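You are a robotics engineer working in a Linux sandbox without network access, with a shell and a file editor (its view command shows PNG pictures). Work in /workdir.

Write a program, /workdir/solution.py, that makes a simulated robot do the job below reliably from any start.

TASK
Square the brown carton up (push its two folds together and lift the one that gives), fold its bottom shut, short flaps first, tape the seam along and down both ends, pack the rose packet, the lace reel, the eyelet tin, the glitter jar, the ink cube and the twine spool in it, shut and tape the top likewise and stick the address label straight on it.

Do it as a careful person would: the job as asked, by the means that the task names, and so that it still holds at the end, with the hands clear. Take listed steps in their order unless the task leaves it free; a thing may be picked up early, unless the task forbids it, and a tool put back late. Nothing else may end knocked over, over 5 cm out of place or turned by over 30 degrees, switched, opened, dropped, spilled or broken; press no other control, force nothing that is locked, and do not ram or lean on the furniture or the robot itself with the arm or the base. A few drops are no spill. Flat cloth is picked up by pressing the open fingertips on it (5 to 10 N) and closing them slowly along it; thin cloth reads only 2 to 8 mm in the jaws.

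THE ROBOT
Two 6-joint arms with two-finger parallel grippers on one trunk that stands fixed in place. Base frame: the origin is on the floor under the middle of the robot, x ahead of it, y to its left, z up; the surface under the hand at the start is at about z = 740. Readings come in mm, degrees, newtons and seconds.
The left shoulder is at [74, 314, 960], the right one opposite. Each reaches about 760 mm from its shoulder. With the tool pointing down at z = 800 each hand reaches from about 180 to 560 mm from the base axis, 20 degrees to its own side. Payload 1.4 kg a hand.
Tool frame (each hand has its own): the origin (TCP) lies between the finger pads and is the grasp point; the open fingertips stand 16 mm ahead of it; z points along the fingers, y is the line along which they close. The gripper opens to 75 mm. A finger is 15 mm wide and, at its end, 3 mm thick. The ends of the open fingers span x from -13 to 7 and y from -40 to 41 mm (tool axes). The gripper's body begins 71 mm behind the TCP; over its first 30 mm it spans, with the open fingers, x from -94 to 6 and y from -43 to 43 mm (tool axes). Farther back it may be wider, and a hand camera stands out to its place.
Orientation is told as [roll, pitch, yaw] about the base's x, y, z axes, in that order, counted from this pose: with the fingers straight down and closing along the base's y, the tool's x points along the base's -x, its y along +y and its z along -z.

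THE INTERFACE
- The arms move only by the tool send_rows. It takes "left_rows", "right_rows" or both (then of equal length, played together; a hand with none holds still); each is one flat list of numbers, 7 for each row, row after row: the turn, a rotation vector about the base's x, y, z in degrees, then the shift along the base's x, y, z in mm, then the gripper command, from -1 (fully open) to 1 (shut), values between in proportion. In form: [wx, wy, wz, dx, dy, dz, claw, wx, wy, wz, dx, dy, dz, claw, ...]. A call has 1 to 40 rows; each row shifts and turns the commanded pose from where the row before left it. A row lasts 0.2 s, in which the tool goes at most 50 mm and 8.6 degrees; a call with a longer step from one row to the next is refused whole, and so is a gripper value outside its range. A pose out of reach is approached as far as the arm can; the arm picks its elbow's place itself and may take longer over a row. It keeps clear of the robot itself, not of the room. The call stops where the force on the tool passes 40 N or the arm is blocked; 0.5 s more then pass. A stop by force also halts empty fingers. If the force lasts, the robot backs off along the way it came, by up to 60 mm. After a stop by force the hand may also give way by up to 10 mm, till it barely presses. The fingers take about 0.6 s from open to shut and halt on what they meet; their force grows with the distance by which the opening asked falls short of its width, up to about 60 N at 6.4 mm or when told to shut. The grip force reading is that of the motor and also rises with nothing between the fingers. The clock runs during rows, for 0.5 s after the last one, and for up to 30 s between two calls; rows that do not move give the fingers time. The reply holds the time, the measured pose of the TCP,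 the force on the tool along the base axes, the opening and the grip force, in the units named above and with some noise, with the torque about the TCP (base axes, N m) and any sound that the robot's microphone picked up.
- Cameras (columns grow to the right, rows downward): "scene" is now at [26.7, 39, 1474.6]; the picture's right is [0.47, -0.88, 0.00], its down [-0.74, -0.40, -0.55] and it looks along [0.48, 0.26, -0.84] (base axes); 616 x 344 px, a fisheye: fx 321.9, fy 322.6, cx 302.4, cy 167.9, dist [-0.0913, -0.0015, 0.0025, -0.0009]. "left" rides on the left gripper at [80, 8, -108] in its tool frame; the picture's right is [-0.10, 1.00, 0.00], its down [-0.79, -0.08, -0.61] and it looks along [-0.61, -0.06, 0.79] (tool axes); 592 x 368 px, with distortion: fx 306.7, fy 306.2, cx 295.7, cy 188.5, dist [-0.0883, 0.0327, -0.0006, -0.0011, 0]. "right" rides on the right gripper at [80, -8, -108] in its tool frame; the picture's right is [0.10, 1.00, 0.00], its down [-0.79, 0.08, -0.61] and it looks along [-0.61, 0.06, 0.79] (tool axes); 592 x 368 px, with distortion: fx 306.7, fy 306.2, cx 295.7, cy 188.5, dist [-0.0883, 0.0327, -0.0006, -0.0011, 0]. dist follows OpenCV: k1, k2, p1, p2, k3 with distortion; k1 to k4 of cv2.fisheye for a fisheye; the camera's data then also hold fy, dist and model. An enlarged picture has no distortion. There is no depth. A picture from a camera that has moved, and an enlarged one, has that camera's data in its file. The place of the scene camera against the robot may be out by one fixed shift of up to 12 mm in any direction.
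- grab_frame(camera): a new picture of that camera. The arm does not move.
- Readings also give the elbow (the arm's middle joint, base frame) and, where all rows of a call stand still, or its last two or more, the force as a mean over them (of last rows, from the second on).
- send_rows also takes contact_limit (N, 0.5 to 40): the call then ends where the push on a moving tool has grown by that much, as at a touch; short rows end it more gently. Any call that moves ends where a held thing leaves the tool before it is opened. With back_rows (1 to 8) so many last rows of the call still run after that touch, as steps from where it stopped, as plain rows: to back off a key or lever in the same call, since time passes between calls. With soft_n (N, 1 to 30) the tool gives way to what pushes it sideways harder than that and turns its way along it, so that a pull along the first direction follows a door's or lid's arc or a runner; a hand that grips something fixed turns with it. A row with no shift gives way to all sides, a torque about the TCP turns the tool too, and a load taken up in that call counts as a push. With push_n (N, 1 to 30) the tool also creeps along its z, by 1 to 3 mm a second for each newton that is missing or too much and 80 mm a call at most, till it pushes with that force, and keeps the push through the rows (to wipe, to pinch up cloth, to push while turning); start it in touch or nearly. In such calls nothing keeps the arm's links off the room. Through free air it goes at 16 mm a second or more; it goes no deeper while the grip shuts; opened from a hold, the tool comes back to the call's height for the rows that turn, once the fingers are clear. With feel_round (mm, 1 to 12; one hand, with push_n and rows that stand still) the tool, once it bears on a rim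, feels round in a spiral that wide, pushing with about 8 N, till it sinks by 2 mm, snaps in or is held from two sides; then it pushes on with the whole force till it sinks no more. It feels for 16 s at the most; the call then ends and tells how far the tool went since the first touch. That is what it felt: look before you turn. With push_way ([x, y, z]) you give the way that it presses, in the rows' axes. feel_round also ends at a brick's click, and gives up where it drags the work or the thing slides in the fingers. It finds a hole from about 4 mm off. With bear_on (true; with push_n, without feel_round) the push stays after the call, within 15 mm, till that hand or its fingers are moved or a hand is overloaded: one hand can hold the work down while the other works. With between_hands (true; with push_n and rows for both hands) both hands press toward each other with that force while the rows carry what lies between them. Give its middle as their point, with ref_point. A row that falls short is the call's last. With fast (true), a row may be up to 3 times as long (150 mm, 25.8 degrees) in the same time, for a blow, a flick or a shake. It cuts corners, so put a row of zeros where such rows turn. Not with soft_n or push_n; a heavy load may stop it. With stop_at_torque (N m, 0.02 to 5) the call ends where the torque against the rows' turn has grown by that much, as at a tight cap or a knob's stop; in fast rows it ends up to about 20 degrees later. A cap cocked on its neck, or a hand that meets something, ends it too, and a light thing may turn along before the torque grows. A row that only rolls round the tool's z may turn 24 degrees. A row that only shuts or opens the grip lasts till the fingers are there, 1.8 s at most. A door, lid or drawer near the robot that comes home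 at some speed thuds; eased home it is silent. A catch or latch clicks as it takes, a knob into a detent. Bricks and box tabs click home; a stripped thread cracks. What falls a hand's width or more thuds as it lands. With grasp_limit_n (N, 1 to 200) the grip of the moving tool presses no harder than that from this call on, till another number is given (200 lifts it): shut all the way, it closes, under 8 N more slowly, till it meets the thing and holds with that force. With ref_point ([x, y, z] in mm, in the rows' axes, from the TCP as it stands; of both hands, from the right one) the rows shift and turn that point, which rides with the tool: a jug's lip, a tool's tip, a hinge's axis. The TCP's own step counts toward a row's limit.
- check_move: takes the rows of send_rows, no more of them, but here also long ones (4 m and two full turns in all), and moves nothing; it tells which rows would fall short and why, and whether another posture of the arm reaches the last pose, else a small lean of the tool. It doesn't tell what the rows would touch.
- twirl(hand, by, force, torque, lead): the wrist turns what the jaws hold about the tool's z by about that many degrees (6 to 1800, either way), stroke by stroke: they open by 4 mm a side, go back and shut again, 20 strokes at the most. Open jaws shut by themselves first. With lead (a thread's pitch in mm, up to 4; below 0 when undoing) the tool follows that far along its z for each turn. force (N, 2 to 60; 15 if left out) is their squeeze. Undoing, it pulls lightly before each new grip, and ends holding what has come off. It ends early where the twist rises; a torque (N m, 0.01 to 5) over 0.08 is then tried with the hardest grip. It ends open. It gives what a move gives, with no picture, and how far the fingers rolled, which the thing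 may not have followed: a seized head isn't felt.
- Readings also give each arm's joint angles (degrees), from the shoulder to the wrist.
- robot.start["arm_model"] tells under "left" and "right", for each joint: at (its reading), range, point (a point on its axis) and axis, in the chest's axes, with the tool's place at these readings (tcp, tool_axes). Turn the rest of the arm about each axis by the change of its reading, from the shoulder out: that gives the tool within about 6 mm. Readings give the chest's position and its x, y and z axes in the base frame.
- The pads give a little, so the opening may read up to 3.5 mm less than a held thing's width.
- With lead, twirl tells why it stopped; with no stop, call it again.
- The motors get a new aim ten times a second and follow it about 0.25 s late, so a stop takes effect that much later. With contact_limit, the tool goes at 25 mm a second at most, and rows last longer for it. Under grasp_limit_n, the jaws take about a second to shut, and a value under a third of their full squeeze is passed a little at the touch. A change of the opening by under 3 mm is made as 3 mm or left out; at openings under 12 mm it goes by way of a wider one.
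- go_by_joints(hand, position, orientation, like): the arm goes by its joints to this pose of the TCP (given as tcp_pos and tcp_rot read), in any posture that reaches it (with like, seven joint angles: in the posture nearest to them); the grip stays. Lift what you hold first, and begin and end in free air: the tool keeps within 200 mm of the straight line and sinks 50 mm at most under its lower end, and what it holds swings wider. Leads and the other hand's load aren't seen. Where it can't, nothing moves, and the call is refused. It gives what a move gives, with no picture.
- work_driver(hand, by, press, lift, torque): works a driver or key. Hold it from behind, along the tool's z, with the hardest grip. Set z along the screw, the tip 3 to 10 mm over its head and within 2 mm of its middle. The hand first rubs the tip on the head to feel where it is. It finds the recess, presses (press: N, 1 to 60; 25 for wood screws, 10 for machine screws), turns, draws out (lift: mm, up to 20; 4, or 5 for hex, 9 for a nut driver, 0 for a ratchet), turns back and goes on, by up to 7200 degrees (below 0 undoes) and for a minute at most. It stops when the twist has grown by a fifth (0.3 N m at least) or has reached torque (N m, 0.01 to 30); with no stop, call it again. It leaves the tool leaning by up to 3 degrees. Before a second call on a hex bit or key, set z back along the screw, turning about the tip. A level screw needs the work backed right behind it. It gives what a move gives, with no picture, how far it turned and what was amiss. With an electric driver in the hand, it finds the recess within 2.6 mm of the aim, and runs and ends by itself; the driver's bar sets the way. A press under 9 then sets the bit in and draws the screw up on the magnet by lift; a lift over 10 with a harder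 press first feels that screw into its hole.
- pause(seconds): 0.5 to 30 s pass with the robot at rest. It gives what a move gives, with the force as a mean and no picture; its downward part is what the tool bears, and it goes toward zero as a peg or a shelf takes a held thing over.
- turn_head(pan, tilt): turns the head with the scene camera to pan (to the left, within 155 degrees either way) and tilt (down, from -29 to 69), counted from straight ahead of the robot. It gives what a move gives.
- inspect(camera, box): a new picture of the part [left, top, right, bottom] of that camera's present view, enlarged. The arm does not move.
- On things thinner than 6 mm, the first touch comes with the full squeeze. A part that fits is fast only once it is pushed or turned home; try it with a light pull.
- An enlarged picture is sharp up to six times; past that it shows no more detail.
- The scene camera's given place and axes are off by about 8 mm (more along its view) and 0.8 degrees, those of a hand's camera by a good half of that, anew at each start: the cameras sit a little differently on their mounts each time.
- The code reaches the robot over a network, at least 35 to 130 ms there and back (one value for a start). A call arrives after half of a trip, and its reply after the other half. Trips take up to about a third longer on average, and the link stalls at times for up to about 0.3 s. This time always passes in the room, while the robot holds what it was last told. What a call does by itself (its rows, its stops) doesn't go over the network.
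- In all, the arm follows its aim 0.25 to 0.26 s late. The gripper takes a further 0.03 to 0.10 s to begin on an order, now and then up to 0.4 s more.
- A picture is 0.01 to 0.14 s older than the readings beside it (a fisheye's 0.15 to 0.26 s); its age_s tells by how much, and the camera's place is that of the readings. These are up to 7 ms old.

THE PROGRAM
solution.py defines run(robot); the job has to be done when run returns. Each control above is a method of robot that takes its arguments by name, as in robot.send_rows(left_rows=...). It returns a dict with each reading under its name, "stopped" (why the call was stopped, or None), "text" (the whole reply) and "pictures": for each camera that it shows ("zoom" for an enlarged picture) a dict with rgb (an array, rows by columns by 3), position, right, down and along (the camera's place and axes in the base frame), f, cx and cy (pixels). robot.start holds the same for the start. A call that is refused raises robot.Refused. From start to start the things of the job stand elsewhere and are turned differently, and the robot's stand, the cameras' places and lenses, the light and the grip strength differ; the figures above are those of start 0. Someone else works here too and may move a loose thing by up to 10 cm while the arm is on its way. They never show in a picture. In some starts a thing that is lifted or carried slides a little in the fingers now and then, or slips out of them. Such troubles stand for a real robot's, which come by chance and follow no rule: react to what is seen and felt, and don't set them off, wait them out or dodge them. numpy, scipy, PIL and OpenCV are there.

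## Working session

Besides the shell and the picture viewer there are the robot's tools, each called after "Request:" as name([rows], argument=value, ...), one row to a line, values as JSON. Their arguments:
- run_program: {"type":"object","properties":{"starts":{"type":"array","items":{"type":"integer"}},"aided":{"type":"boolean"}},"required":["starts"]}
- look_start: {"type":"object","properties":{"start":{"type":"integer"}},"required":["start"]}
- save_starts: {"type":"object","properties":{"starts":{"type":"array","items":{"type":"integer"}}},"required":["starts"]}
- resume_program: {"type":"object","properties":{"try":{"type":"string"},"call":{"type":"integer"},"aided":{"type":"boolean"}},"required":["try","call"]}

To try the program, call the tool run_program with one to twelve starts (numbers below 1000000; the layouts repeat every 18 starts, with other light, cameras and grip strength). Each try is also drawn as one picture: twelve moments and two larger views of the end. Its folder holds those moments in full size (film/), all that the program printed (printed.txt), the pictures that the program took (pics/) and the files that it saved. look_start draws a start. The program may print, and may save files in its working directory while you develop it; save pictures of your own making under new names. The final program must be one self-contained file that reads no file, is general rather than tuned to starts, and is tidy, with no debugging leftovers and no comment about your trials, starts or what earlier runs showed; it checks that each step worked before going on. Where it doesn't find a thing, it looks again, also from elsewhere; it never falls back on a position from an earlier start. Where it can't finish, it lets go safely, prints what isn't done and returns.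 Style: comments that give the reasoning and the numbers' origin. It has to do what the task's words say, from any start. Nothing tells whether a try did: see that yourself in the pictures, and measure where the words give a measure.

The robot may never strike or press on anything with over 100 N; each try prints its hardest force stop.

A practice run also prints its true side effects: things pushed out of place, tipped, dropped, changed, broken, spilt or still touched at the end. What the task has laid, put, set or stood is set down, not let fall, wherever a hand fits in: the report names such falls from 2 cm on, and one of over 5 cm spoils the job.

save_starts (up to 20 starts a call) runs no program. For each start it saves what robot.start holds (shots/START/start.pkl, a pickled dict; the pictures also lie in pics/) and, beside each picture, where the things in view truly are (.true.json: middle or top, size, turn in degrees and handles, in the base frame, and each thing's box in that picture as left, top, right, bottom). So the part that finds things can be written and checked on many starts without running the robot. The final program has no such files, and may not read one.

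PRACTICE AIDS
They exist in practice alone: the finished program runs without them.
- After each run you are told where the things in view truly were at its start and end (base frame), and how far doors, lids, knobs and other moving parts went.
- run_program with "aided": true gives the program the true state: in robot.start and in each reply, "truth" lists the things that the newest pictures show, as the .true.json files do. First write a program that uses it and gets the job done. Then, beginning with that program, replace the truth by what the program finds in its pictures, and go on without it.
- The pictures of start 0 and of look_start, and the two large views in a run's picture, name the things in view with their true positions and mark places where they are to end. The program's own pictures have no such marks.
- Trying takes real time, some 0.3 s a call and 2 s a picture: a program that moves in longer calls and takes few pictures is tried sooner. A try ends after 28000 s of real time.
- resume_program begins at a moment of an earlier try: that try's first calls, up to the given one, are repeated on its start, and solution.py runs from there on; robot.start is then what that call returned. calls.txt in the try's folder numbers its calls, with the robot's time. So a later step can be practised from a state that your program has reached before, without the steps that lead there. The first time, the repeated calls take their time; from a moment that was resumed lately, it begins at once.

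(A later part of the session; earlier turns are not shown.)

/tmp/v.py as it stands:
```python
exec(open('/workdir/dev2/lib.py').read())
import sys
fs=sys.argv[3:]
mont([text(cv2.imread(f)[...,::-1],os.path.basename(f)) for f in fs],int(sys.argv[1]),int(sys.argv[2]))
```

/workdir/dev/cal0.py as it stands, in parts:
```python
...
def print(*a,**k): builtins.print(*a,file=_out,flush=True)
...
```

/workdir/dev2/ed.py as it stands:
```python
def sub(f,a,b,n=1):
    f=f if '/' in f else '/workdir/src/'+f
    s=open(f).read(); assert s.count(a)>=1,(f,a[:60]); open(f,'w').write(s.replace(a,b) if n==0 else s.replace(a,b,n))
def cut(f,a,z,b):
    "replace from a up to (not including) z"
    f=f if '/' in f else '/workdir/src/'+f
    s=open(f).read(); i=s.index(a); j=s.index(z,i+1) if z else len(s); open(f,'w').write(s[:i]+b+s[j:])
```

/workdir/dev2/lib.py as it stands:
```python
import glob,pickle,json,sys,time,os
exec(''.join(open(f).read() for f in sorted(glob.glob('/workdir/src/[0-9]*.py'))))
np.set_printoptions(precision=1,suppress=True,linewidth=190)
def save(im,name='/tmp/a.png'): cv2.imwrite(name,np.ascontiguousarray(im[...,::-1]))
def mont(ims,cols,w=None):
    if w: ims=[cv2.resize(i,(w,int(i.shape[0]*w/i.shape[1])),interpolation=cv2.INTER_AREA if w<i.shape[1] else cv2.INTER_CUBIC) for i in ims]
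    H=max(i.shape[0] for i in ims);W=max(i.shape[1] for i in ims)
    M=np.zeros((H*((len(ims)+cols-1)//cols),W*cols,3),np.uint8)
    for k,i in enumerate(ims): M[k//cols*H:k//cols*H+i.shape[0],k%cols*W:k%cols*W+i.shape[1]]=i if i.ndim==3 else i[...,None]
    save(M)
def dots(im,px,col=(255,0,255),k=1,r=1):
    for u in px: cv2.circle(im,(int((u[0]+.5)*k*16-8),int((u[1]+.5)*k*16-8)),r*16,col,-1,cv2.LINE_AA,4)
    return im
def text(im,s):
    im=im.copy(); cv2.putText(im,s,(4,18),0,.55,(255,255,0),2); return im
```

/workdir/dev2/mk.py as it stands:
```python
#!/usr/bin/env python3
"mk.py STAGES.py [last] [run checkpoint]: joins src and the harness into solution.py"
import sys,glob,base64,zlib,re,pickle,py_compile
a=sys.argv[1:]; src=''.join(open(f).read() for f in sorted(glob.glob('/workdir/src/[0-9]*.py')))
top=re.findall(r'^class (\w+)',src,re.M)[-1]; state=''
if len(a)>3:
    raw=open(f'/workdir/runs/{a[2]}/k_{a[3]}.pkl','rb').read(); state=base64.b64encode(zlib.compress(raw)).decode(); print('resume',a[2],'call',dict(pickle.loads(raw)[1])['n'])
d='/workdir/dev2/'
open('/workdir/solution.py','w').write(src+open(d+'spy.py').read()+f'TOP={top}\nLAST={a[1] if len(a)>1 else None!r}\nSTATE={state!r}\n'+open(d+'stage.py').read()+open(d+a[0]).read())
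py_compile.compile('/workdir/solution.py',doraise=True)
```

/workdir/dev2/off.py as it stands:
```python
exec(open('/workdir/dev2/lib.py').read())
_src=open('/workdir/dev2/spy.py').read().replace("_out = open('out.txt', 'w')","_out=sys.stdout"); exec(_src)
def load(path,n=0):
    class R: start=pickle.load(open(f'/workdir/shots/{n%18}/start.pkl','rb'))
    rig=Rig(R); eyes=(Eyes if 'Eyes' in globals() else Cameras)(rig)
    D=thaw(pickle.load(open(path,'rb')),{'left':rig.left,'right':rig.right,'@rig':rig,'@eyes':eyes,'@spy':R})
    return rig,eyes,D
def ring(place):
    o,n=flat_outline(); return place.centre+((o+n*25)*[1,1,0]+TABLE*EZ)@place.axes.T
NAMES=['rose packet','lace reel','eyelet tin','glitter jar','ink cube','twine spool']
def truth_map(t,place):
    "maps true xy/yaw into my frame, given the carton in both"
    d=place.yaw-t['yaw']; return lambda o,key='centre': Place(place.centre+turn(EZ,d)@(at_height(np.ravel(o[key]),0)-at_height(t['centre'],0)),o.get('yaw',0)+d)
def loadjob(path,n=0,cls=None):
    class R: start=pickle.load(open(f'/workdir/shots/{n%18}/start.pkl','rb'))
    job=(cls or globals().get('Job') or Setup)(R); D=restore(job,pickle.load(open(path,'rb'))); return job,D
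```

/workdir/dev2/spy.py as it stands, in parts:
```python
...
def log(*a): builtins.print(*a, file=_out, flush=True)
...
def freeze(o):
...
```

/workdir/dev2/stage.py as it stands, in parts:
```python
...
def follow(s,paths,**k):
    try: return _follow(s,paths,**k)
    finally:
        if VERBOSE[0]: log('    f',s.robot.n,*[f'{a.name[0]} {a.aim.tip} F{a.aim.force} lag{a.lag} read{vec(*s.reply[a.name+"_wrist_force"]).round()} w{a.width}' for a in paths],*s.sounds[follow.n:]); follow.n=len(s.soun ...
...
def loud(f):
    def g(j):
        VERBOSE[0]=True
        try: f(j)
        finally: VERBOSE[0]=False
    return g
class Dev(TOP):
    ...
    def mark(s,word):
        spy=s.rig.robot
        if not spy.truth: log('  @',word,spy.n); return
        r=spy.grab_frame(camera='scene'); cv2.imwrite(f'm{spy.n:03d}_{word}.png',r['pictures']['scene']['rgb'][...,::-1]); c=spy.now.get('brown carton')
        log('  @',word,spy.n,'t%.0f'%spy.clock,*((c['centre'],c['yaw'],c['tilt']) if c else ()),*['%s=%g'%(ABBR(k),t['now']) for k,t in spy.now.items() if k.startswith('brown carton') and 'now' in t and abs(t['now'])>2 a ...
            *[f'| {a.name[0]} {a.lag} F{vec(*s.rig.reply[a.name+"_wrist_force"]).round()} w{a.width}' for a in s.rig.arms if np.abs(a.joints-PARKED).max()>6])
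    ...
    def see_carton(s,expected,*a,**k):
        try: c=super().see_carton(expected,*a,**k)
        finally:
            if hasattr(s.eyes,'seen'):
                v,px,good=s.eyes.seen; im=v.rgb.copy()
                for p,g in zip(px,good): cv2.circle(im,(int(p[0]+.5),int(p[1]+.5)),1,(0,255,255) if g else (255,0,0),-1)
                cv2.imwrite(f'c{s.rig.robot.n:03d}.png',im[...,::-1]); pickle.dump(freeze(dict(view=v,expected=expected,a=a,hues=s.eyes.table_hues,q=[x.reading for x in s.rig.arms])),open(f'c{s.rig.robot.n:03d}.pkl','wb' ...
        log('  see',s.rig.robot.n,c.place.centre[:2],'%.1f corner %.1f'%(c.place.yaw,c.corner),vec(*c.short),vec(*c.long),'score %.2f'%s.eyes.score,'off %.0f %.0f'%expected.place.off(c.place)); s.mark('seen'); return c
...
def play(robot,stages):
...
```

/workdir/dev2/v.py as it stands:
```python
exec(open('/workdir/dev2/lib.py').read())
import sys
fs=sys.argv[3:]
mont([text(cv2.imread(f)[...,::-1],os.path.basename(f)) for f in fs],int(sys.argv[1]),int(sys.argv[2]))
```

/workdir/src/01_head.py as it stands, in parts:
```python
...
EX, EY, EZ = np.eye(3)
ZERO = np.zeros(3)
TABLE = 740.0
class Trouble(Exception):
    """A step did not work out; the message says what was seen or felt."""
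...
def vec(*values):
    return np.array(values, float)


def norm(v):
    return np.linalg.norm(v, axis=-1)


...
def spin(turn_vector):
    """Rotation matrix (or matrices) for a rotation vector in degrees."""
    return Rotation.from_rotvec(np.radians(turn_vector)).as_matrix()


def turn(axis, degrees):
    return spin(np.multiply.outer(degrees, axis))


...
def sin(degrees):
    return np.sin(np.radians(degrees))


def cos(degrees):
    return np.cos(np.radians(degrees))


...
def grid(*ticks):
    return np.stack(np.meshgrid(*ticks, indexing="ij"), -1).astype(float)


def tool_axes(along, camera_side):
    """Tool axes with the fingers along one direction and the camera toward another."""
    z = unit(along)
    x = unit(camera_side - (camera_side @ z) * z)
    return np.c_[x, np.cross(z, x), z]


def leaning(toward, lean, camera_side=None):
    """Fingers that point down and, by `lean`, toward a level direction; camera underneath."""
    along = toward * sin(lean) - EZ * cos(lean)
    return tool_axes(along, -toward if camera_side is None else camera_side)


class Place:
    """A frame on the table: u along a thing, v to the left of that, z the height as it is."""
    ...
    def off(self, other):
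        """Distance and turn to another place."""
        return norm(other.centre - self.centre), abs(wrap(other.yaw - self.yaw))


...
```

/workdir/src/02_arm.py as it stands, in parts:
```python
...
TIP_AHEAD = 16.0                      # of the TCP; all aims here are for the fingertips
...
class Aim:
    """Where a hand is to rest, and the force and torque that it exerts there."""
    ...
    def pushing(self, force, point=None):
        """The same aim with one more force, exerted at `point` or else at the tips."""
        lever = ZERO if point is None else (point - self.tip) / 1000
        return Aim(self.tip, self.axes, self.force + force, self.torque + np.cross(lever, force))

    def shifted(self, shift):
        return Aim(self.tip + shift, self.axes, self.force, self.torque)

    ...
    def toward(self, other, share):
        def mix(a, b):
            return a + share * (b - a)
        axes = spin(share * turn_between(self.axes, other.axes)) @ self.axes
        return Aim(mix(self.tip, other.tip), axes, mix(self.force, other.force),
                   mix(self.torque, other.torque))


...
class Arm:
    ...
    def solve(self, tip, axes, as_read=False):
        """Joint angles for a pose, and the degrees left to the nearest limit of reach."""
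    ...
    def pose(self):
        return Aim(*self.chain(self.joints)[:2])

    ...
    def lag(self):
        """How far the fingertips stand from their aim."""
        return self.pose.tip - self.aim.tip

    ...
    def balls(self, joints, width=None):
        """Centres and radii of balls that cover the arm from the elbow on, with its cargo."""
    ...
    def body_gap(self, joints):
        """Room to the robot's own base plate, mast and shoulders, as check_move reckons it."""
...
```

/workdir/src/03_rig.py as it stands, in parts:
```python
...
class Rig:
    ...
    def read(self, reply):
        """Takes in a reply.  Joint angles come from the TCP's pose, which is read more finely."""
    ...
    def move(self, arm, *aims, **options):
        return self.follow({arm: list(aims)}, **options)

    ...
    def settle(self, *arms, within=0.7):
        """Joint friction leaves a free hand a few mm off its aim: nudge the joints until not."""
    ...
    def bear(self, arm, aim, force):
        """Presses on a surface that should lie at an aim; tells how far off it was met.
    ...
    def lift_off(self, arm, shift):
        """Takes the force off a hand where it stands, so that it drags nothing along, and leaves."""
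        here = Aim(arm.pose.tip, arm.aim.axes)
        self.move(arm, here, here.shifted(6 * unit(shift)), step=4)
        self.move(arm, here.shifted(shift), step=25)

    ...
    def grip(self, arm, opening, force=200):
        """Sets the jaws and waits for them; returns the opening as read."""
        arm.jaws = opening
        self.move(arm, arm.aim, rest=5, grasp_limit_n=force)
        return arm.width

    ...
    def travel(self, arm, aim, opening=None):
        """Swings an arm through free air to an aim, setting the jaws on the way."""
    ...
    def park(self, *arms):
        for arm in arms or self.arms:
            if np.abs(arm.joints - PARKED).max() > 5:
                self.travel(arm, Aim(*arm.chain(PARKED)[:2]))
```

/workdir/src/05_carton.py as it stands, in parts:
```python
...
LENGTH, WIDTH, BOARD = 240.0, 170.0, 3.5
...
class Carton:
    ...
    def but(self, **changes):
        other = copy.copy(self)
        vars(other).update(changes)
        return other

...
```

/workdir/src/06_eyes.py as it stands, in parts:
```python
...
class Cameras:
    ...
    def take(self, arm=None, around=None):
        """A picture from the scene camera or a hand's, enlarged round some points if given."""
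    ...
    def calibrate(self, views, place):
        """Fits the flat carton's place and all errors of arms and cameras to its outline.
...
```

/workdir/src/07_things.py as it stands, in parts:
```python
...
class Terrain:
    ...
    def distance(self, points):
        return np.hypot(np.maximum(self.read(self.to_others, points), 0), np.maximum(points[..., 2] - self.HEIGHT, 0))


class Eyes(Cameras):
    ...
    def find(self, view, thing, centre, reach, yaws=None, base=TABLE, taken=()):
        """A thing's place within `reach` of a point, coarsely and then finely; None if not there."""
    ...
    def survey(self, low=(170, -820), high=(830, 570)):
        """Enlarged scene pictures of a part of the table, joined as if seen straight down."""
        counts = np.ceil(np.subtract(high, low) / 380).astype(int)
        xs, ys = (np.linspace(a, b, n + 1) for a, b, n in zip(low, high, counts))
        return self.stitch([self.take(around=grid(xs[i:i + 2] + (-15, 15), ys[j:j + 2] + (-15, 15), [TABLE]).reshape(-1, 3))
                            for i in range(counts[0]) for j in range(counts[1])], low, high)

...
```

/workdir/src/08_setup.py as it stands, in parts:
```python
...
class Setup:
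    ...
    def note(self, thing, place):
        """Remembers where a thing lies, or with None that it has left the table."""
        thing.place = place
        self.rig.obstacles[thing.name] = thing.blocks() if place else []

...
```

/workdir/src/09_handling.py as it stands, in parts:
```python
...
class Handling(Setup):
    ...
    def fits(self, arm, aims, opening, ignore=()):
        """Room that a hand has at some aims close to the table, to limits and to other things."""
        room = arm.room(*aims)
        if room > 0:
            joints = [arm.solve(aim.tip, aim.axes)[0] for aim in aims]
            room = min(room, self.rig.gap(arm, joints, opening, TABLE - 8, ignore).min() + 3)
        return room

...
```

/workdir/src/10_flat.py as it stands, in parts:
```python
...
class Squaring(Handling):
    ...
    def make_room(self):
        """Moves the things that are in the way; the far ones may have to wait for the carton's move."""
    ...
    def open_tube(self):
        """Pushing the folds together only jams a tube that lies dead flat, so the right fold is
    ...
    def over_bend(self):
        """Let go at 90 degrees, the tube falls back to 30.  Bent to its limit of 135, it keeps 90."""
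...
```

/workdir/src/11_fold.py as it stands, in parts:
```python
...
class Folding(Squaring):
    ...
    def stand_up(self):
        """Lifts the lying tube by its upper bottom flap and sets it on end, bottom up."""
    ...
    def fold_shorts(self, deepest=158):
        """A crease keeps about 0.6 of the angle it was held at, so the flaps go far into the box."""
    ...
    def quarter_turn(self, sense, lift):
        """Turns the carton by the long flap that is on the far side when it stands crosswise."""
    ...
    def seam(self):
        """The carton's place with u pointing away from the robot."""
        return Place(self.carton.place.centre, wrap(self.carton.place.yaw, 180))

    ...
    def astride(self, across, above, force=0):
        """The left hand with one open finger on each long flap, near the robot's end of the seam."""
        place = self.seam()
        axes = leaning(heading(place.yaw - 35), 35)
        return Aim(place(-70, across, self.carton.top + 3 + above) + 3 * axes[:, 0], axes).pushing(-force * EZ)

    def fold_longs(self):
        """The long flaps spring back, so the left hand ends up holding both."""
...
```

```bash
cd /workdir/dev2; cat > ../src/12_tape.py <<'E'


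# --------------------------------------------------------------------------------- taping

# In the gun's frame (u from the handle to the roller, v to the blade's side, z up as it lies).
ROLLER, ROLLER_RADIUS = vec(234, -33, 0), 12.5
GUN_MIDDLE, GUN_WEIGHT = vec(125, 10, -5), 4.8
GUN_BALLS = vec((-45, 0, 0, 18), (0, 0, 0, 18), (55, 30, 0, 30), (127, 28, 0, 56), (185, -15, 0, 38), (228, -22, 0, 36))
HANDLE_HEIGHT = TABLE + 29
ROLLING = 9                           # N on the roller; tape takes hold from about 6 N


class GunGrip:
    """How the right hand holds the gun's handle: `along` it, and leaning toward the roller."""

    def __init__(self, along, lean, camera_side):
        self.axes = tool_axes(vec(sin(lean), 0, -cos(lean)), camera_side * EX)
        self.tip = along * EX + TIP_AHEAD * self.axes[:, 2]

    def at(self, origin, axes, borne=1):
        aim = Aim(origin + axes @ self.tip, axes @ self.axes)
        return aim.pushing(borne * GUN_WEIGHT * EZ, origin + axes @ GUN_MIDDLE)

    def lying(self, place, lift=0, borne=0):
        return self.at(place(0, 0, HANDLE_HEIGHT + lift), place.axes, borne)

    def gun_in(self, pose):
        """The gun's origin and axes, given the hand's pose."""
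        axes = pose.axes @ self.axes.T
        return pose.tip - axes @ self.tip, axes

    def cargo(self):
        return np.c_[(GUN_BALLS[:, :3] - self.tip) @ self.axes, GUN_BALLS[:, 3]]


def carrying_grip():
    """Reaches the gun as it lies at first, but not the whole seam."""
    return GunGrip(30, 25, -1)


def taping_grip():
    """Reaches the whole seam, but the gun must lie turned to the left to be taken so."""
    return GunGrip(40, 22, 1)


class Taping(Folding):
    """Handles the tape gun.  It is drawn toward the robot, nose down."""

    def gun_ease(self, grip, place):
        return self.fits(self.right, [grip.lying(place), grip.lying(place, 90), grip.lying(place, 45, 1)], 56, [self.gun.name])

    def choose_gun_rest(self):
        """A free place beside the work where both grips reach the gun."""
        terrain, rated = self.rig.terrain, []
        for x, y, yaw in grid(np.arange(250, 400, 15), np.arange(-500, -360, 15), (55, 65, 75)).reshape(-1, 3):
            place = Place(vec(x, y, 0), yaw)
            centres = place(0, 0, TABLE + 10) + GUN_BALLS[:, :3] @ place.axes.T
            room = min((terrain.distance(centres) - GUN_BALLS[:, 3]).min(),
                       (norm((centres - self.work)[:, :2]) - GUN_BALLS[:, 3]).min() - 150,     # the turning carton
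                       terrain.read(terrain.to_edge, centres[3:]).min() - 25)
            if room > 3:
                rated.append((min(room, 15, *(self.gun_ease(grip, place) for grip in (carrying_grip(), taping_grip())))
                              - norm(place.centre - vec(300, -410, 0)) / 50 - abs(yaw - 65) / 10, place))
        rating, place = max(rated, key=lambda pair: pair[0], default=(-9, None))
        if rating < -2:
            raise Trouble("there is no room to lay the tape gun ready")
        return place

    def take_gun(self, grip):
        rig, arm, gun = self.rig, self.right, self.gun
        rig.travel(arm, grip.lying(gun.place, 90), 56)
        self.look("over")
        rig.move(arm, grip.lying(gun.place, 40))
        rig.settle(arm, within=1)
        rig.move(arm, grip.lying(gun.place))
        rig.settle(arm, within=1.5)
        if not 18 < rig.grip(arm, 0) < 26:
            raise Trouble("the fingers missed the tape gun's handle")
        rig.move(arm, grip.lying(gun.place, 3, 1), grip.lying(gun.place, 60, 1), step=8, rest=1)
        arm.cargo = grip.cargo()
        rig.obstacles[gun.name] = []
        self.look("held")

    def lay_gun(self, grip, place):
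        rig, arm = self.rig, self.right
        rig.travel(arm, grip.lying(place, 60, 1))
        rig.move(arm, grip.lying(place, 12, 1))
        rig.settle(arm, within=1.5)
        rig.move(arm, grip.lying(place, 0, 1), grip.lying(place), step=3)
        rig.grip(arm, 56)
        arm.cargo = arm.cargo[:0]
        rig.move(arm, grip.lying(place, 90), step=20)
        self.note(self.gun, place)

    def lay_gun_ready(self):
        self.gun_home, self.gun_rest = self.gun.place, self.choose_gun_rest()
        self.take_gun(carrying_grip())
        self.lay_gun(carrying_grip(), self.gun_rest)

    def look(self, word):
        pass

    def rolling(self, grip, u, z, slope, force=(0, 0), across=0):
        """The roller at u along the seam and z over the carton's top, the handle rising at `slope`."""
        place = self.seam()
        roller = place(u, across, self.carton.top + z)
        axes = place.axes @ turn(EY, slope) @ turn(EX, 90)
        return grip.at(roller - axes @ ROLLER, axes).pushing(force[0] * place.u + force[1] * EZ, roller)

    def beside_tape(self, above, force=0):
        """The shut left hand on the left long flap, clear of the gun."""
        place = self.seam()
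        return Aim(place(-40, 58, self.carton.top + 3 + above), leaning(-place.v, 43, -place.u)).pushing(-force * EZ)

    def tape_seam(self, grip):
        rig, left, right, place = self.rig, self.left, self.right, self.seam()
        wall, top = LENGTH / 2 + BOARD + ROLLER_RADIUS, ROLLER_RADIUS
        drift = np.zeros(4)           # a turn, and a shift across the seam, that keep the roller true

        def roll(u, z, slope, force=(0, 0), step=4):
            aim = self.rolling(grip, u, z, slope, force, drift[3])
            roller, lean = place(u, drift[3], self.carton.top + z), spin(drift[:3])
            aim = Aim(roller + lean @ (aim.tip - roller), lean @ aim.axes, aim.force, aim.torque)
            rig.follow({right: [aim], left: [hold.pushing(-0.7 * force[0] * place.u)]}, step=step)
            origin, axes = grip.gun_in(right.pose)
            drift[:] += 0.5 * np.r_[np.degrees(np.cross(axes[:, 2], -place.v)), (place.centre - origin - axes @ ROLLER) @ place.v]
            drift[:] = np.clip(drift, (-5, -5, -5, -12), (5, 5, 5, 12))
            self.rolled(grip, u, z, slope, force, drift)

        hold = left.aim.pushing(-6 * EZ)
        rig.travel(right, self.rolling(grip, 110, 50, 66, across=-130))
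        for u, z, slope in ((125, 50, 72), (160, 15, 72), (152, -60, 75)):
            roll(u, z, slope, step=15)
        self.look("far")
        roll(wall, -62, 75, (-3, 0))
        for z in (-62, -52, -42, -32, -22, -14):
            roll(wall, z, 75, (-ROLLING, 0))
        roll(wall, -10, 75, (-2, 0))
        roll(wall - 2, 10, 73, (0, -1))
        roll(118, top, 72, (0, -4))
        for u in (116, 100, 85, 70, 55, 40):
            roll(u, top, 72, (0, -ROLLING))
        self.mark("half")
        # The tape holds the flaps now, and the left hand makes way.
        rig.lift_off(left, 25 * EZ)
        rig.grip(left, 0)
        rig.move(left, self.beside_tape(35), self.beside_tape(6), step=12)
        rig.bear(left, self.beside_tape(0), -20 * EZ)
        hold = left.aim
        for u in np.arange(25, -111, -15):
            roll(u, top, np.interp(u, (-115, 40), (40, 72)), (0, -ROLLING), 5)
        self.look("top")
        # The end wall juts out under the flaps, and a roller that cuts this corner gets caught there.
        roll(-116, top, 40, (0, -2))
        roll(-wall - 2, 10, 40)
        roll(-wall - 10, -24, 40)
        roll(-wall, -24, 40, (3, 0))
        for z in (-22, -18, -30, -42, -54, -64):
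            roll(-wall, z, 40, (ROLLING, 0))
        self.look("near")
        self.mark("near")
        # Raising the handle brings the blade down on the tape.
        for slope in (48, 55, 62, 70):
            roll(-wall, -62, slope, (5, 0))
        self.look("cut")
        for u, z in ((-150, -62), (-170, -30), (-170, 40)):
            roll(u, z, 70, step=8)
        rig.lift_off(left, 60 * EZ + 40 * place.v)
        self.mark("taped")

    def rolled(self, *a):
        pass
E
cat >> stage.py <<'E'
def _look(s,word):
    v=s.eyes.take(s.right); n=s.rig.robot.n; cv2.imwrite(f'h{n:03d}_{word}.png',v.rgb[...,::-1]); t=s.rig.robot.now.get('red tape gun')
    pickle.dump(freeze(dict(view=v,pose=s.right.pose,gun=t,hues=s.eyes.table_hues)),open(f'h{n:03d}.pkl','wb'))
    log('  look',word,n,'lag',s.right.lag,'w',s.right.width,*((t['centre'],t['handles'],t['yaw'],t['tilt']) if t else ()))
def _rolled(s,grip,u,z,e,F,drift):
    O,G=grip.gun_in(s.right.pose); p=s.seam(); d=(O+G@ROLLER-p(0,0,s.carton.top))@p.axes; r=s.rig
    log('   %3d %6.1f %5.1f %2d %-8s-> u %6.1f v %4.1f z %5.1f e %4.1f'%(r.robot.n,u,z,e,F,*d,np.degrees(np.arcsin(-G[2,0]))),drift,'L',s.left.lag.round(),*[l.split('heard')[1] for l in r.sounds[_rolled.n:]]); _rolled.n=len(r.sounds)
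_rolled.n=0; Dev.look=_look; Dev.rolled=_rolled
E
cat > s1.py <<'E'
def tape(j):
    g=taping_grip(); j.take_gun(g); j.tape_seam(g); j.lay_gun(g,j.gun_rest)
def show(j):
    j.rig.park(); c=j.carton; v=j.eyes.take(around=[c.place(a,b,z) for a in(-170,170) for b in(-130,130) for z in (TABLE,c.top)]); cv2.imwrite(f'z{j.rig.robot.n:03d}.png',v.rgb[...,::-1]); log([(k,t) for k,t in j.rig.robot.truth.items() if 'tape' in k])
def ready(j): j.lay_gun_ready(); log('rest',j.gun_rest.centre,j.gun_rest.yaw,'home',j.gun_home.centre,j.gun_home.yaw)
def run(robot):
    play(robot,[('cal',lambda j:j.calibrate()),('survey',lambda j:j.survey()),('room',lambda j:j.make_room()),('open',loud(lambda j:j.open_tube())),('bend',loud(lambda j:j.over_bend())),
     ('seeL',lambda j:j.see_carton(j.carton,['corner'])),('stand',lambda j:j.stand_up()),('seeS',lambda j:j.see_carton(j.carton,['corner'])),('shorts',lambda j:j.fold_shorts()),
     ('seeT',lambda j:j.see_carton(j.carton,['short'])),('turn',lambda j:j.quarter_turn(1,16)),('seeU',lambda j:j.see_carton(j.carton)),('ready',ready),('longs',lambda j:j.fold_longs()),
     ('tape',tape),('show',show)])
E
cat > /tmp/t.py <<'E'
exec(open('/workdir/dev2/off.py').read())
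job,D=loadjob('/workdir/runs/063_start0/k_seeU.pkl',0,Taping)
t=time.time(); p=job.choose_gun_rest(); print(time.time()-t,p.centre,p.yaw,[job.gun_ease(g,p) for g in (carrying_grip(),taping_grip())],job.gun_ease(carrying_grip(),job.gun.place))
g=taping_grip()
for shut in (False,True):
  job.carton=job.carton.but(shut_below=shut)
  for a in [(110,50,66,(0,0),-130),(125,50,72),(160,15,72),(152,-60,75),(136,-62,75,(-9,0)),(136,-14,75,(-9,0)),(116,12,72,(0,-9)),(0,12,60,(0,-9)),(-110,12,40,(0,-9)),(-146,-24,40),(-136,-64,40,(9,0)),(-136,-62,55,(5,0)),(-136,-62,70,(5,0)),(-170,-30,70),(-170,40,70)]:
    aim=job.rolling(g,*a); q=job.right.solve(aim.tip,aim.axes)[0]; print(shut,a,aim.tip,'room %.0f body %.0f'%(job.right.room(aim),job.right.body_gap(q)),q)
E
python3 /tmp/t.py; ./mk.py s1.py show 063_start0 seeU
```

```text
1.5989313125610352 [ 295. -410.    0.] 65.0 [np.float64(24.862629012410025), np.float64(20.709496196386112)] 24.862629012410025
False (110, 50, 66, (0, 0), -130) [ 456.1 -124.7 1164.4] room 17 body 240 [  3.6  16.2  62.1  71.5  23.6 -82.1]
False (125, 50, 72) [ 490.3    5.4 1168.3] room 8 body 263 [ 20.8  30.9  42.9  56.2  33.9 -53. ]
False (160, 15, 72) [ 525.3    5.5 1133.3] room 7 body 267 [ 19.3  37.3  41.1  53.1  32.8 -54.8]
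False (152, -60, 75) [ 527.2    5.6 1059.4] room 25 body 245 [ 19.   33.1  64.5  35.7  32.  -53.7]
False (136, -62, 75, (-9, 0)) [ 511.2    5.5 1057.4] room 21 body 235 [ 19.7  28.9  71.6  32.2  32.5 -52.9]
False (136, -14, 75, (-9, 0)) [ 511.2    5.5 1105.4] room 18 body 253 [ 19.7  31.3  56.8  44.6  32.4 -52.9]
False (116, 12, 72, (0, -9)) [ 481.3    5.4 1130.3] room 25 body 240 [ 21.2  22.9  64.5  42.1  34.3 -52.5]
False (0, 12, 60, (0, -9)) [ 326.6    4.8 1120.6] room 46 body 144 [ 35.  -15.8 112.8  18.8  48.9 -48.5]
False (-110, 12, 40, (0, -9)) [ 159.2    4.2 1087.4] room 33 body 68 [ 82.6 -45.8 142.3   7.9  99.  -48.8]
False (-146, -24, 40) [ 123.2    4.1 1051.4] room 25 body 37 [ 96.4 -46.4 150.2   1.7 112.3 -45.1]
False (-136, -64, 40, (9, 0)) [ 133.2    4.1 1011.4] room 16 body 35 [ 92.9 -45.5 159.3  -8.6 109.  -46.1]
False (-136, -62, 55, (5, 0)) [ 175.2    4.3 1040.2] room 28 body 61 [ 69.6 -43.2 147.    4.5  82.5 -38.4]
False (-136, -62, 70, (5, 0)) [ 222.7    4.4 1055.2] room 40 body 90 [ 49.5 -32.  135.2  11.2  59.2 -33.4]
False (-170, -30, 70) [ 188.7    4.3 1087.2] room 45 body 100 [ 57.6 -36.5 130.   19.1  66.6 -29.8]
False (-170, 40, 70) [ 188.7    4.3 1157.2] room 55 body 114 [ 57.3 -31.6 111.5  32.9  66.3 -29.9]
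True (110, 50, 66, (0, 0), -130) [ 456.1 -124.7 1079.7] room 18 body 200 [  3.6  10.5  89.3  50.   23.6 -82.1]
True (125, 50, 72) [ 490.3    5.4 1083.5] room 29 body 226 [ 20.9  22.6  75.7  31.6  34.  -52.9]
True (160, 15, 72) [ 525.3    5.5 1048.5] room 28 body 235 [ 19.3  30.5  71.9  29.   32.9 -54.7]
True (152, -60, 75) [527.2   5.6 974.6] room 27 body 222 [ 19.1  34.   82.6  16.8  32.  -53.7]
True (136, -62, 75, (-9, 0)) [511.2   5.5 972.6] room 21 body 211 [ 19.8  30.6  88.4  13.6  32.5 -52.8]
True (136, -14, 75, (-9, 0)) [ 511.2    5.5 1020.6] room 21 body 223 [ 19.7  28.9  80.   23.8  32.5 -52.9]
True (116, 12, 72, (0, -9)) [ 481.3    5.4 1045.5] room 32 body 208 [ 21.3  20.3  87.6  21.6  34.4 -52.4]
True (0, 12, 60, (0, -9)) [ 326.6    4.8 1035.8] room 43 body 105 [ 35.2 -15.1 131.7  -0.8  49.  -48.4]
True (-110, 12, 40, (0, -9)) [ 159.2    4.2 1002.6] room 14 body 31 [ 83.1 -44.4 161.3 -12.4  99.6 -48.6]
True (-146, -24, 40) [123.2   4.1 966.6] room 7 body 13 [ 96.9 -39.3 168.2 -23.3 112.9 -44.9]
True (-136, -64, 40, (9, 0)) [133.2   4.1 926.6] room -1 body -11 [ 93.5 -26.1 175.5 -44.3 109.5 -45.9]
True (-136, -62, 55, (5, 0)) [175.2   4.3 955.4] room 10 body 26 [ 70.1 -37.1 165.  -19.6  83.  -38.3]
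True (-136, -62, 70, (5, 0)) [222.7   4.4 970.5] room 22 body 53 [ 49.9 -28.  153.1 -10.8  59.5 -33.2]
True (-170, -30, 70) [ 188.7    4.3 1002.5] room 25 body 57 [ 58.1 -37.  149.6   0.   67.  -29.6]
True (-170, 40, 70) [ 188.7    4.3 1072.5] room 41 body 92 [ 57.7 -37.  133.6  16.1  66.7 -29.7]
resume 063_start0 call 217
```

Request:
resume_program(try="063_start0", call=217, aided=true)

```text
start 0: the program ran to its end; ended at 566 s after 61 calls; force stops 0; side effects: order gun is still touched; picture: runs/064_start0/film.png
truly, at the start (base frame, mm): brown carton middle [405.0, 35.0, 742.0], turned -90.0 degrees; rose packet middle [387.0, 220.0, 757.0], turned 75.0 degrees; brown carton inside top [360.0, 35.0, 828.0], turned -90.0 degrees; lace reel middle [267.0, 219.0, 753.0], turned 16.0 degrees; eyelet tin middle [332.0, 386.0, 753.0], turned 11.0 degrees; glitter jar middle [620.0, 325.0, 759.0], turned 45.0 degrees; ink cube middle [603.0, 218.0, 752.0], turned 109.0 degrees; twine spool middle [607.0, 117.0, 759.0], turned -140.0 degrees; address label middle [640.0, -180.0, 815.0], turned -90.0 degrees; brown carton back bottom flap middle [311.0, -135.0, 752.0], turned to 0.0 degrees (shut 90.0, open 0.0); brown carton front bottom flap middle [311.0, 35.0, 742.0], turned to 0.0 degrees (shut 90.0, open 0.0); brown carton left bottom flap middle [315.0, 70.0, 749.0], turned to 0.0 degrees (shut 90.0, open 0.0); brown carton back wall middle [405.0, -135.0, 752.0], turned to 178.0 degrees (shut 90.0, open 0.0); brown carton left wall middle [405.0, 70.0, 749.0], turned to 2.0 degrees (shut 90.0, open 0.0); brown carton back top flap middle [499.0, -135.0, 752.0], turned to 0.0 degrees (shut 90.0, open 0.0); second stapler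 arm middle [417.0, 485.0, 781.0], turned to -0.0 degrees (shut 0.0, open 9.0)
truly, at the end (base frame, mm): rose packet middle [439.0, 373.0, 757.0], turned 11.0 degrees; lace reel middle [267.0, 219.0, 753.0], turned 16.0 degrees; eyelet tin middle [332.0, 386.0, 753.0], turned 11.0 degrees; twine spool middle [471.0, 277.0, 759.0], turned -124.0 degrees; address label middle [640.0, -180.0, 815.0], turned -90.0 degrees; brown carton left bottom flap middle [315.0, -10.0, 918.0], turned to 97.0 degrees (shut 90.0, open 0.0); red tape gun middle [444.0, -6.0, 1091.0], turned 1.0 degrees; brown carton back bottom flap middle [397.0, 36.0, 927.0], turned to 90.4 degrees (shut 90.0, open 0.0); brown carton front bottom flap middle [391.0, -51.0, 927.0], turned to 90.4 degrees (shut 90.0, open 0.0); brown carton left wall middle [272.0, -9.0, 876.0], turned to 87.7 degrees (shut 90.0, open 0.0); brown carton left top flap middle [272.0, -9.0, 787.0], turned to 0.3 degrees (shut 90.0, open 0.0); label feeder middle [666.0, -180.0, 777.0], turned -90.0 degrees
truly, parts that move: brown carton back bottom flap turns from 90 (shut) to 0 (open) degrees: 0 at the start, -12.7 to 90.5 on the way, 90.4 at the end; brown carton front bottom flap turns from 90 (shut) to 0 (open) degrees: 0 at the start, 0 to 90.4 on the way, 90.4 at the end; brown carton left bottom flap turns from 90 (shut) to 0 (open) degrees: 0 at the start, 0 to 159.3 on the way, 97 at the end; brown carton back wall turns from 90 (shut) to 0 (open) degrees: 178 at the start, 86.3 to 178 on the way, 92.3 at the end; brown carton left wall turns from 90 (shut) to 0 (open) degrees: 2 at the start, 2 to 87.7 on the way, 87.7 at the end; brown carton back top flap turns from 90 (shut) to 0 (open) degrees: 0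 at the start, 0 to 0.1 on the way, 0.1 at the end; second stapler arm turns from 0 (shut) to 9 (open) degrees: -0 at the start, -0 to -0 on the way, -0 at the end; brown carton right bottom flap turns from 90 (shut) to 0 (open) degrees: -0.1 at the start, -0.1 to 159.1 on the way, 96.8 at the end
```

```bash
cd /workdir/runs/064_start0; cut -c1-230 out.txt; python3 ../../dev2/v.py 3 592 h*.png m*fail*
```

```text
  look over 219 lag [-0.9 -0.1  2.1] w 56.2 [419.0, -416.0, 769.0] [[330.0, -449.0, 769.0]] 10.0 0
  look held 225 lag [-0.1  1.9 -1.2] w 21.8 [419.0, -413.0, 828.0] [[330.0, -446.0, 828.0]] 10.0 0
rest [ 295. -410.    0.] 65.0 home [ 324.  -449.5    0. ] 8.828239636204234
== ready call 230 t476
  @ longs 234 t489 [392.0, -95.0, 876.0] 1.0 90 fbf=90.4 bbf=90.4 lbf=97 rbf=96.8 rw=87.7 lw=87.7 ftf=2.1 | l [-1.4  5.7 -1.8] F[-2.  8. 15.] w0.0 | r [-0.7 -7.1 -0.9] F[-0. -7. 13.] w0.0
  @ astride 239 t503 [392.0, -91.0, 876.0] 1.0 90 fbf=90.4 lbf=97 lw=87.7 bbf=90.4 rw=87.7 | l [ 2.9 -3.5  1.9] F[-2.  3. 16.] w75.0 | r [-0.5 -4.  -0.7] F[-2. -1. 10.] w0.0
== longs call 241 t507
  look over 243 lag [-3.   0.5 -0.7] w 56.2 [324.0, -317.0, 769.0] [[301.0, -409.0, 769.0]] 66.0 0
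  look held 251 lag [ 2.6 -1.2 -2.3] w 21.8 [327.0, -317.0, 827.0] [[304.0, -409.0, 827.0]] 66.0 1
   253  125.0  50.0 72 (0, 0)  -> u  121.2 v -0.5 z  48.4 e 72.7 [-0.1 -0.  -0.2  0.3] L [ 3. -5.  1.]
   254  160.0  15.0 72 (0, 0)  -> u  152.3 v -1.3 z  11.6 e 73.2 [-0.  -0.  -0.2  0.9] L [ 3. -5.  1.]
   255  152.0 -60.0 75 (0, 0)  -> u  146.0 v -3.6 z -64.4 e 76.1 [ 0.2  0.  -0.2  2.7] L [ 3. -5.  1.]
  look far 256 lag [-2.4 -2.9 -4.2] w 21.8 [554.0, -5.0, 1014.0] [[515.0, -5.0, 1100.0]] 0.0 90
   257  136.0 -62.0 75 (-3, 0) -> u  137.5 v  0.4 z -63.2 e 75.3 [ 0.1  0.  -0.1  2.5] L [ 3. -5.  1.]
   258  136.0 -62.0 75 (-9, 0) -> u  139.0 v -0.4 z -60.3 e 75.4 [-0.1 -0.   0.5  2.7] L [ 3. -6.  2.]
   259  136.0 -52.0 75 (-9, 0) -> u  138.5 v -1.3 z -51.6 e 75.4 [0.  0.  1.  3.3] L [ 3. -6.  2.] : rip
   260  136.0 -42.0 75 (-9, 0) -> u  138.8 v -0.8 z -41.4 e 75.3 [0.1 0.  1.1 3.7] L [ 3. -6.  2.]
   261  136.0 -32.0 75 (-9, 0) -> u  138.9 v -0.7 z -31.7 e 75.0 [0.2 0.  1.  4.1] L [ 3. -6.  2.] : rip
   262  136.0 -22.0 75 (-9, 0) -> u  138.7 v  0.2 z -20.6 e 75.1 [0.2 0.  0.8 4. ] L [ 3. -6.  2.]
   263  136.0 -14.0 75 (-9, 0) -> u  139.0 v  0.1 z -15.9 e 75.1 [0.2 0.  0.7 4. ] L [ 3. -6.  2.] : rip
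   264  136.0 -10.0 75 (-2, 0) -> u  134.9 v  2.5 z -11.1 e 75.5 [0.1 0.  0.5 2.7] L [ 3. -5.  2.]
   265  134.0  10.0 73 (0, -1) -> u  128.6 v -0.4 z   4.7 e 74.3 [0.2 0.  0.3 2.9] L [ 3. -5.  0.]
   266  118.0  12.5 72 (0, -4) -> u  124.7 v -3.7 z   9.5 e 71.1 [0.5 0.  0.5 4.8] L [ 3. -4.  1.]
   267  116.0  12.5 72 (0, -9) -> u  127.8 v -10.6 z   6.2 e 71.0 [ 1.3  0.   1.3 10.1] L [ 3. -4.  1.] : rip
   268  100.0  12.5 72 (0, -9) -> u  127.3 v -8.3 z   6.0 e 68.6 [ 2.   0.   1.8 12. ] L [ 3. -4.  1.]
   269   85.0  12.5 72 (0, -9) -> u   98.7 v  4.0 z  12.7 e 70.5 [ 1.5  0.   1.6 10. ] L [ 3. -4.  1.]
   270   70.0  12.5 72 (0, -9) -> u   80.7 v  4.5 z  12.5 e 70.5 [0.9 0.  1.1 7.7] L [ 3. -4.  1.] : rip
   271   55.0  12.5 72 (0, -9) -> u   62.4 v  3.5 z  12.4 e 71.1 [0.6 0.  0.6 6. ] L [ 3. -4.  1.] : rip
   272   40.0  12.5 72 (0, -9) -> u   46.8 v  2.0 z  12.2 e 71.1 [0.5 0.  0.5 5. ] L [ 3. -4.  1.] : rip
  @ half 273 t558 lbf=97 lw=87.7 fbf=90.4 bbf=90.4 | l [ 2.9 -4.4  0.7] F[-2. -0. 20.] w75.0 | r [ 3.8 -2.5 -0.8] F[3. 1. 4.] w21.8
   ! 277 left hand out of reach, approached as far as the arm can: row 3 (row 3: the arm would meet the other arm; short by 3.0 mm and 2.0 degrees)
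  File "solution.py", line 2091, in tape
  File "solution.py", line 1958, in tape_seam
  File "solution.py", line 423, in move
  File "solution.py", line 2035, in follow
  File "solution.py", line 419, in follow
<run_path>.Trouble: a move was cut short (out of reach)
  @ fail 278 t566 lbf=97 bbf=90.4 fbf=90.4 lw=87.7 | l [0. 0. 0.] F[-2.  0. -2.] w0.0 | r [ 3.6 -2.5 -0.8] F[2. 1. 3.] w21.8
== fail call 278 t566
real 205
```

View /tmp/a.png

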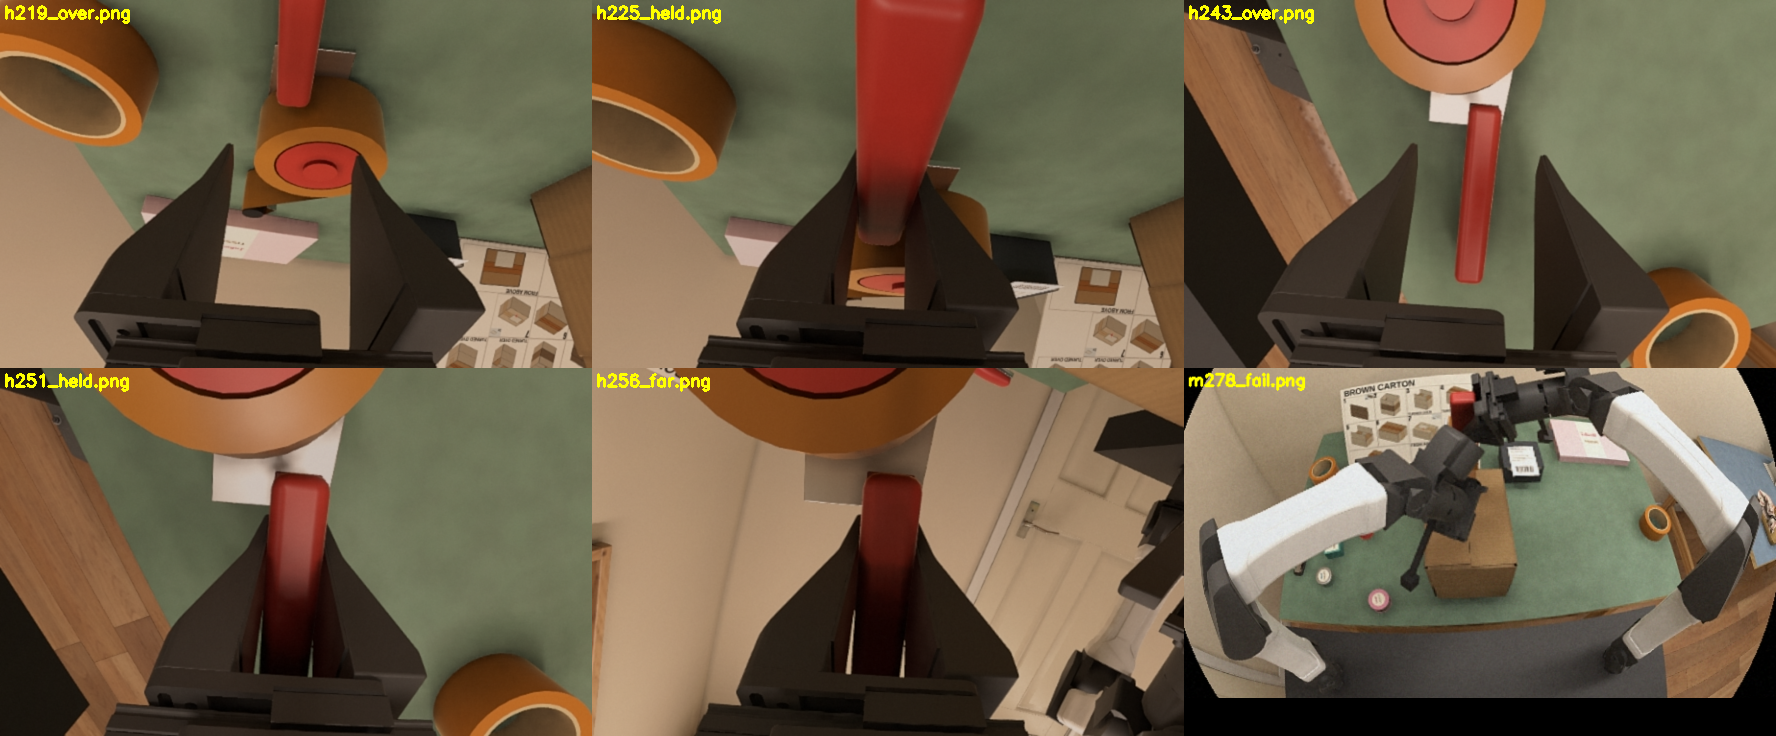

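```bash
cd /workdir/dev2; cat > /tmp/e.py <<'E'
exec(open('/workdir/dev2/ed.py').read())
cut('12_tape.py','    def beside_tape(','    def rolled(','''    def beside_tape(self, above, force=0):
        """The shut left hand on the left long flap, clear of the gun."""
        place = self.seam()
        return Aim(place(-40, 60, self.carton.top + 3 + above), leaning(-place.v, 46, -place.u)).pushing(-force * EZ)

    def tape_seam(self, grip):
        rig, left, right, place = self.rig, self.left, self.right, self.seam()
        wall, top = LENGTH / 2 + BOARD + ROLLER_RADIUS, ROLLER_RADIUS
        drift = np.zeros((2, 3))      # a shift and a turn that keep the roller on its track

        def roll(u, z, slope, force=(0, 0), step=4):
            roller, push = place(u, 0, self.carton.top + z), force[0] * place.u + force[1] * EZ
            axes = spin(drift[1]) @ place.axes @ turn(EY, slope) @ turn(EX, 90)
            rig.follow({right: [grip.rolling(roller + drift[0], axes, push)],
                        left: [hold.pushing(-0.7 * force[0] * place.u)]}, step=step)
            origin, axes = grip.gun_in(right.pose)
            missing = roller - origin - axes @ ROLLER
            drift[0] = np.clip(drift[0] + 0.5 * (missing - push * (missing @ push) / (push @ push + 1e-9)), -12, 12)
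            drift[1] = np.clip(drift[1] + 0.5 * np.degrees(np.cross(axes[:, 2], -place.v)), -5, 5)
            self.rolled(grip, u, z, slope, force, drift.ravel())

        hold = left.aim.pushing(-6 * EZ)
        rig.travel(right, grip.rolling(place(120, -130, self.carton.top + 40), place.axes @ turn(EY, 66) @ turn(EX, 90)))
        for u, z, slope in ((135, 36, 70), (160, 10, 73), (152, -54, 75)):
            roll(u, z, slope, step=15)
        roll(wall, -54, 75, (-3, 0))
        for z in (-54, -46, -36, -26, -14):
            roll(wall, z, 75, (-ROLLING, 0))
        # The end walls jut out under the flaps, and a roller that cuts a corner gets caught there.
        roll(wall, -12, 75, (-1, 0))
        roll(wall + 3, 18, 73, step=6)
        roll(106, 20, 72, step=6)
        roll(106, top, 72, (0, -4))
        for u in (104, 90, 76, 62):
            roll(u, top, 72, (0, -ROLLING))
        self.mark("half")
        # The tape holds the flaps now, and the left hand makes way.
        rig.lift_off(left, 20 * EZ + 12 * place.v)
        left.jaws = 0
        rig.move(left, left.aim.shifted(50 * place.v), self.beside_tape(20), self.beside_tape(6), step=10)
        rig.bear(left, self.beside_tape(0), -20 * EZ)
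        hold = left.aim
        for u in np.linspace(48, -108, 12):
            roll(u, top, np.interp(u, (-108, 60), (40, 72)), (0, -ROLLING), 5)
        roll(-112, top, 40, (0, -1))
        roll(-wall - 4, 14, 40, step=6)
        roll(-wall - 10, -18, 40, step=6)
        roll(-wall, -17, 40, (3, 0))
        for z in (-14, -22, -32, -42, -52):
            roll(-wall, z, 42, (ROLLING, 0))
        self.mark("near")
        # Raising the handle brings the blade down on the tape.
        for slope in (48, 55, 62, 70):
            roll(-wall, -52, slope, (5, 0))
        for u, z in ((-150, -52), (-170, -30), (-170, 40)):
            roll(u, z, 70, step=8)
        rig.lift_off(left, 60 * EZ + 40 * place.v)
        self.mark("taped")

''')
cut('12_tape.py','    def rolling(self, grip','    def beside_tape(','')
sub('12_tape.py','''    def gun_in(''','''    def rolling(self, roller, axes, force=ZERO):
        return self.at(roller - axes @ ROLLER, axes).pushing(force, roller)

    def gun_in(''')
E
python3 /tmp/e.py; cat > /tmp/t.py <<'E'
exec(open('/workdir/dev2/off.py').read())
job,D=loadjob('/workdir/runs/064_start0/k_longs.pkl',0,Taping)
g=taping_grip(); p=job.seam(); L,R=job.left,job.right
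def gap(la,ra,w):
    a,ar=L.balls(L.solve(la.tip,la.axes)[0],w); b,br=R.balls(R.solve(ra.tip,ra.axes)[0],22); return (norm(a[:,None]-b)-ar[:,None]-br).min()
ra=lambda u,e,z=12: g.rolling(p(u,0,job.carton.top+z),p.axes@turn(EY,e)@turn(EX,90))
R.cargo=g.cargo()
print('astride',[round(gap(job.astride(0,0),ra(u,72),75)) for u in (100,76,62,47)])
a=job.astride(12,20); b=a.shifted(50*p.v); c=job.beside_tape(20)
print([round(gap(x,ra(62,72),40)) for x in [a.toward(b,s) for s in (0,.5,1)]+[b.toward(c,s) for s in (.2,.4,.6,.8,1)]])
print([round(gap(job.beside_tape(0),ra(u,np.interp(u,(-108,60),(40,72))),0)) for u in np.linspace(48,-108,12)],[round(gap(job.beside_tape(0),ra(*k),0)) for k in ((-136,42,-52),(-136,70,-52),(-170,70,40))],L.room(job.beside_tape(0,20)))
for n in (219,243):
    rig,eyes,H=load(f'/workdir/runs/064_start0/h{n}.pkl'); eyes.table_hues=H['hues']; v=H['view']; gun=job.gun; t=H['gun']; 
    old=job.gun_home if n==219 else job.gun_rest
    for shift in (0,25,60):
        gun.least=0; q=eyes.find(v,gun,old.centre+shift*EY,12,(old.yaw-12,old.yaw+12)); print(n,shift,q.centre,q.yaw,eyes.score,t['handles'],t['yaw'],old.centre,old.yaw)
E
python3 /tmp/t.py;  ./mk.py s1.py show 064_start0 longs
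```

```text
astride [84, 61, 48, 34]
[59, 66, 77, 68, 54, 43, 38, 39]
[45, 41, 37, 31, 27, 22, 20, 21, 25, 32, 40, 51] [81, 50, 98] 44.98500481735903
219 0 [ 323.  -453.5    0. ] 9.554946368782021 0.4049399 [[330.0, -449.0, 769.0]] 10.0 [ 324.  -449.5    0. ] 8.828239636204234
219 25 [ 315.5 -434.5    0. ] -0.39561127311297656 0.20378341 [[330.0, -449.0, 769.0]] 10.0 [ 324.  -449.5    0. ] 8.828239636204234
219 60 [ 331.  -403.5    0. ] -2.1307044547897194 0.16539241 [[330.0, -449.0, 769.0]] 10.0 [ 324.  -449.5    0. ] 8.828239636204234
243 0 [ 298. -411.    0.] 65.17793307511727 0.26518196 [[301.0, -409.0, 769.0]] 66.0 [ 295. -410.    0.] 65.0
243 25 [ 300. -404.    0.] 63.031259650345106 0.20307986 [[301.0, -409.0, 769.0]] 66.0 [ 295. -410.    0.] 65.0
243 60 [ 314. -369.    0.] 75.36252654151752 0.06427917 [[301.0, -409.0, 769.0]] 66.0 [ 295. -410.    0.] 65.0
resume 064_start0 call 241
```

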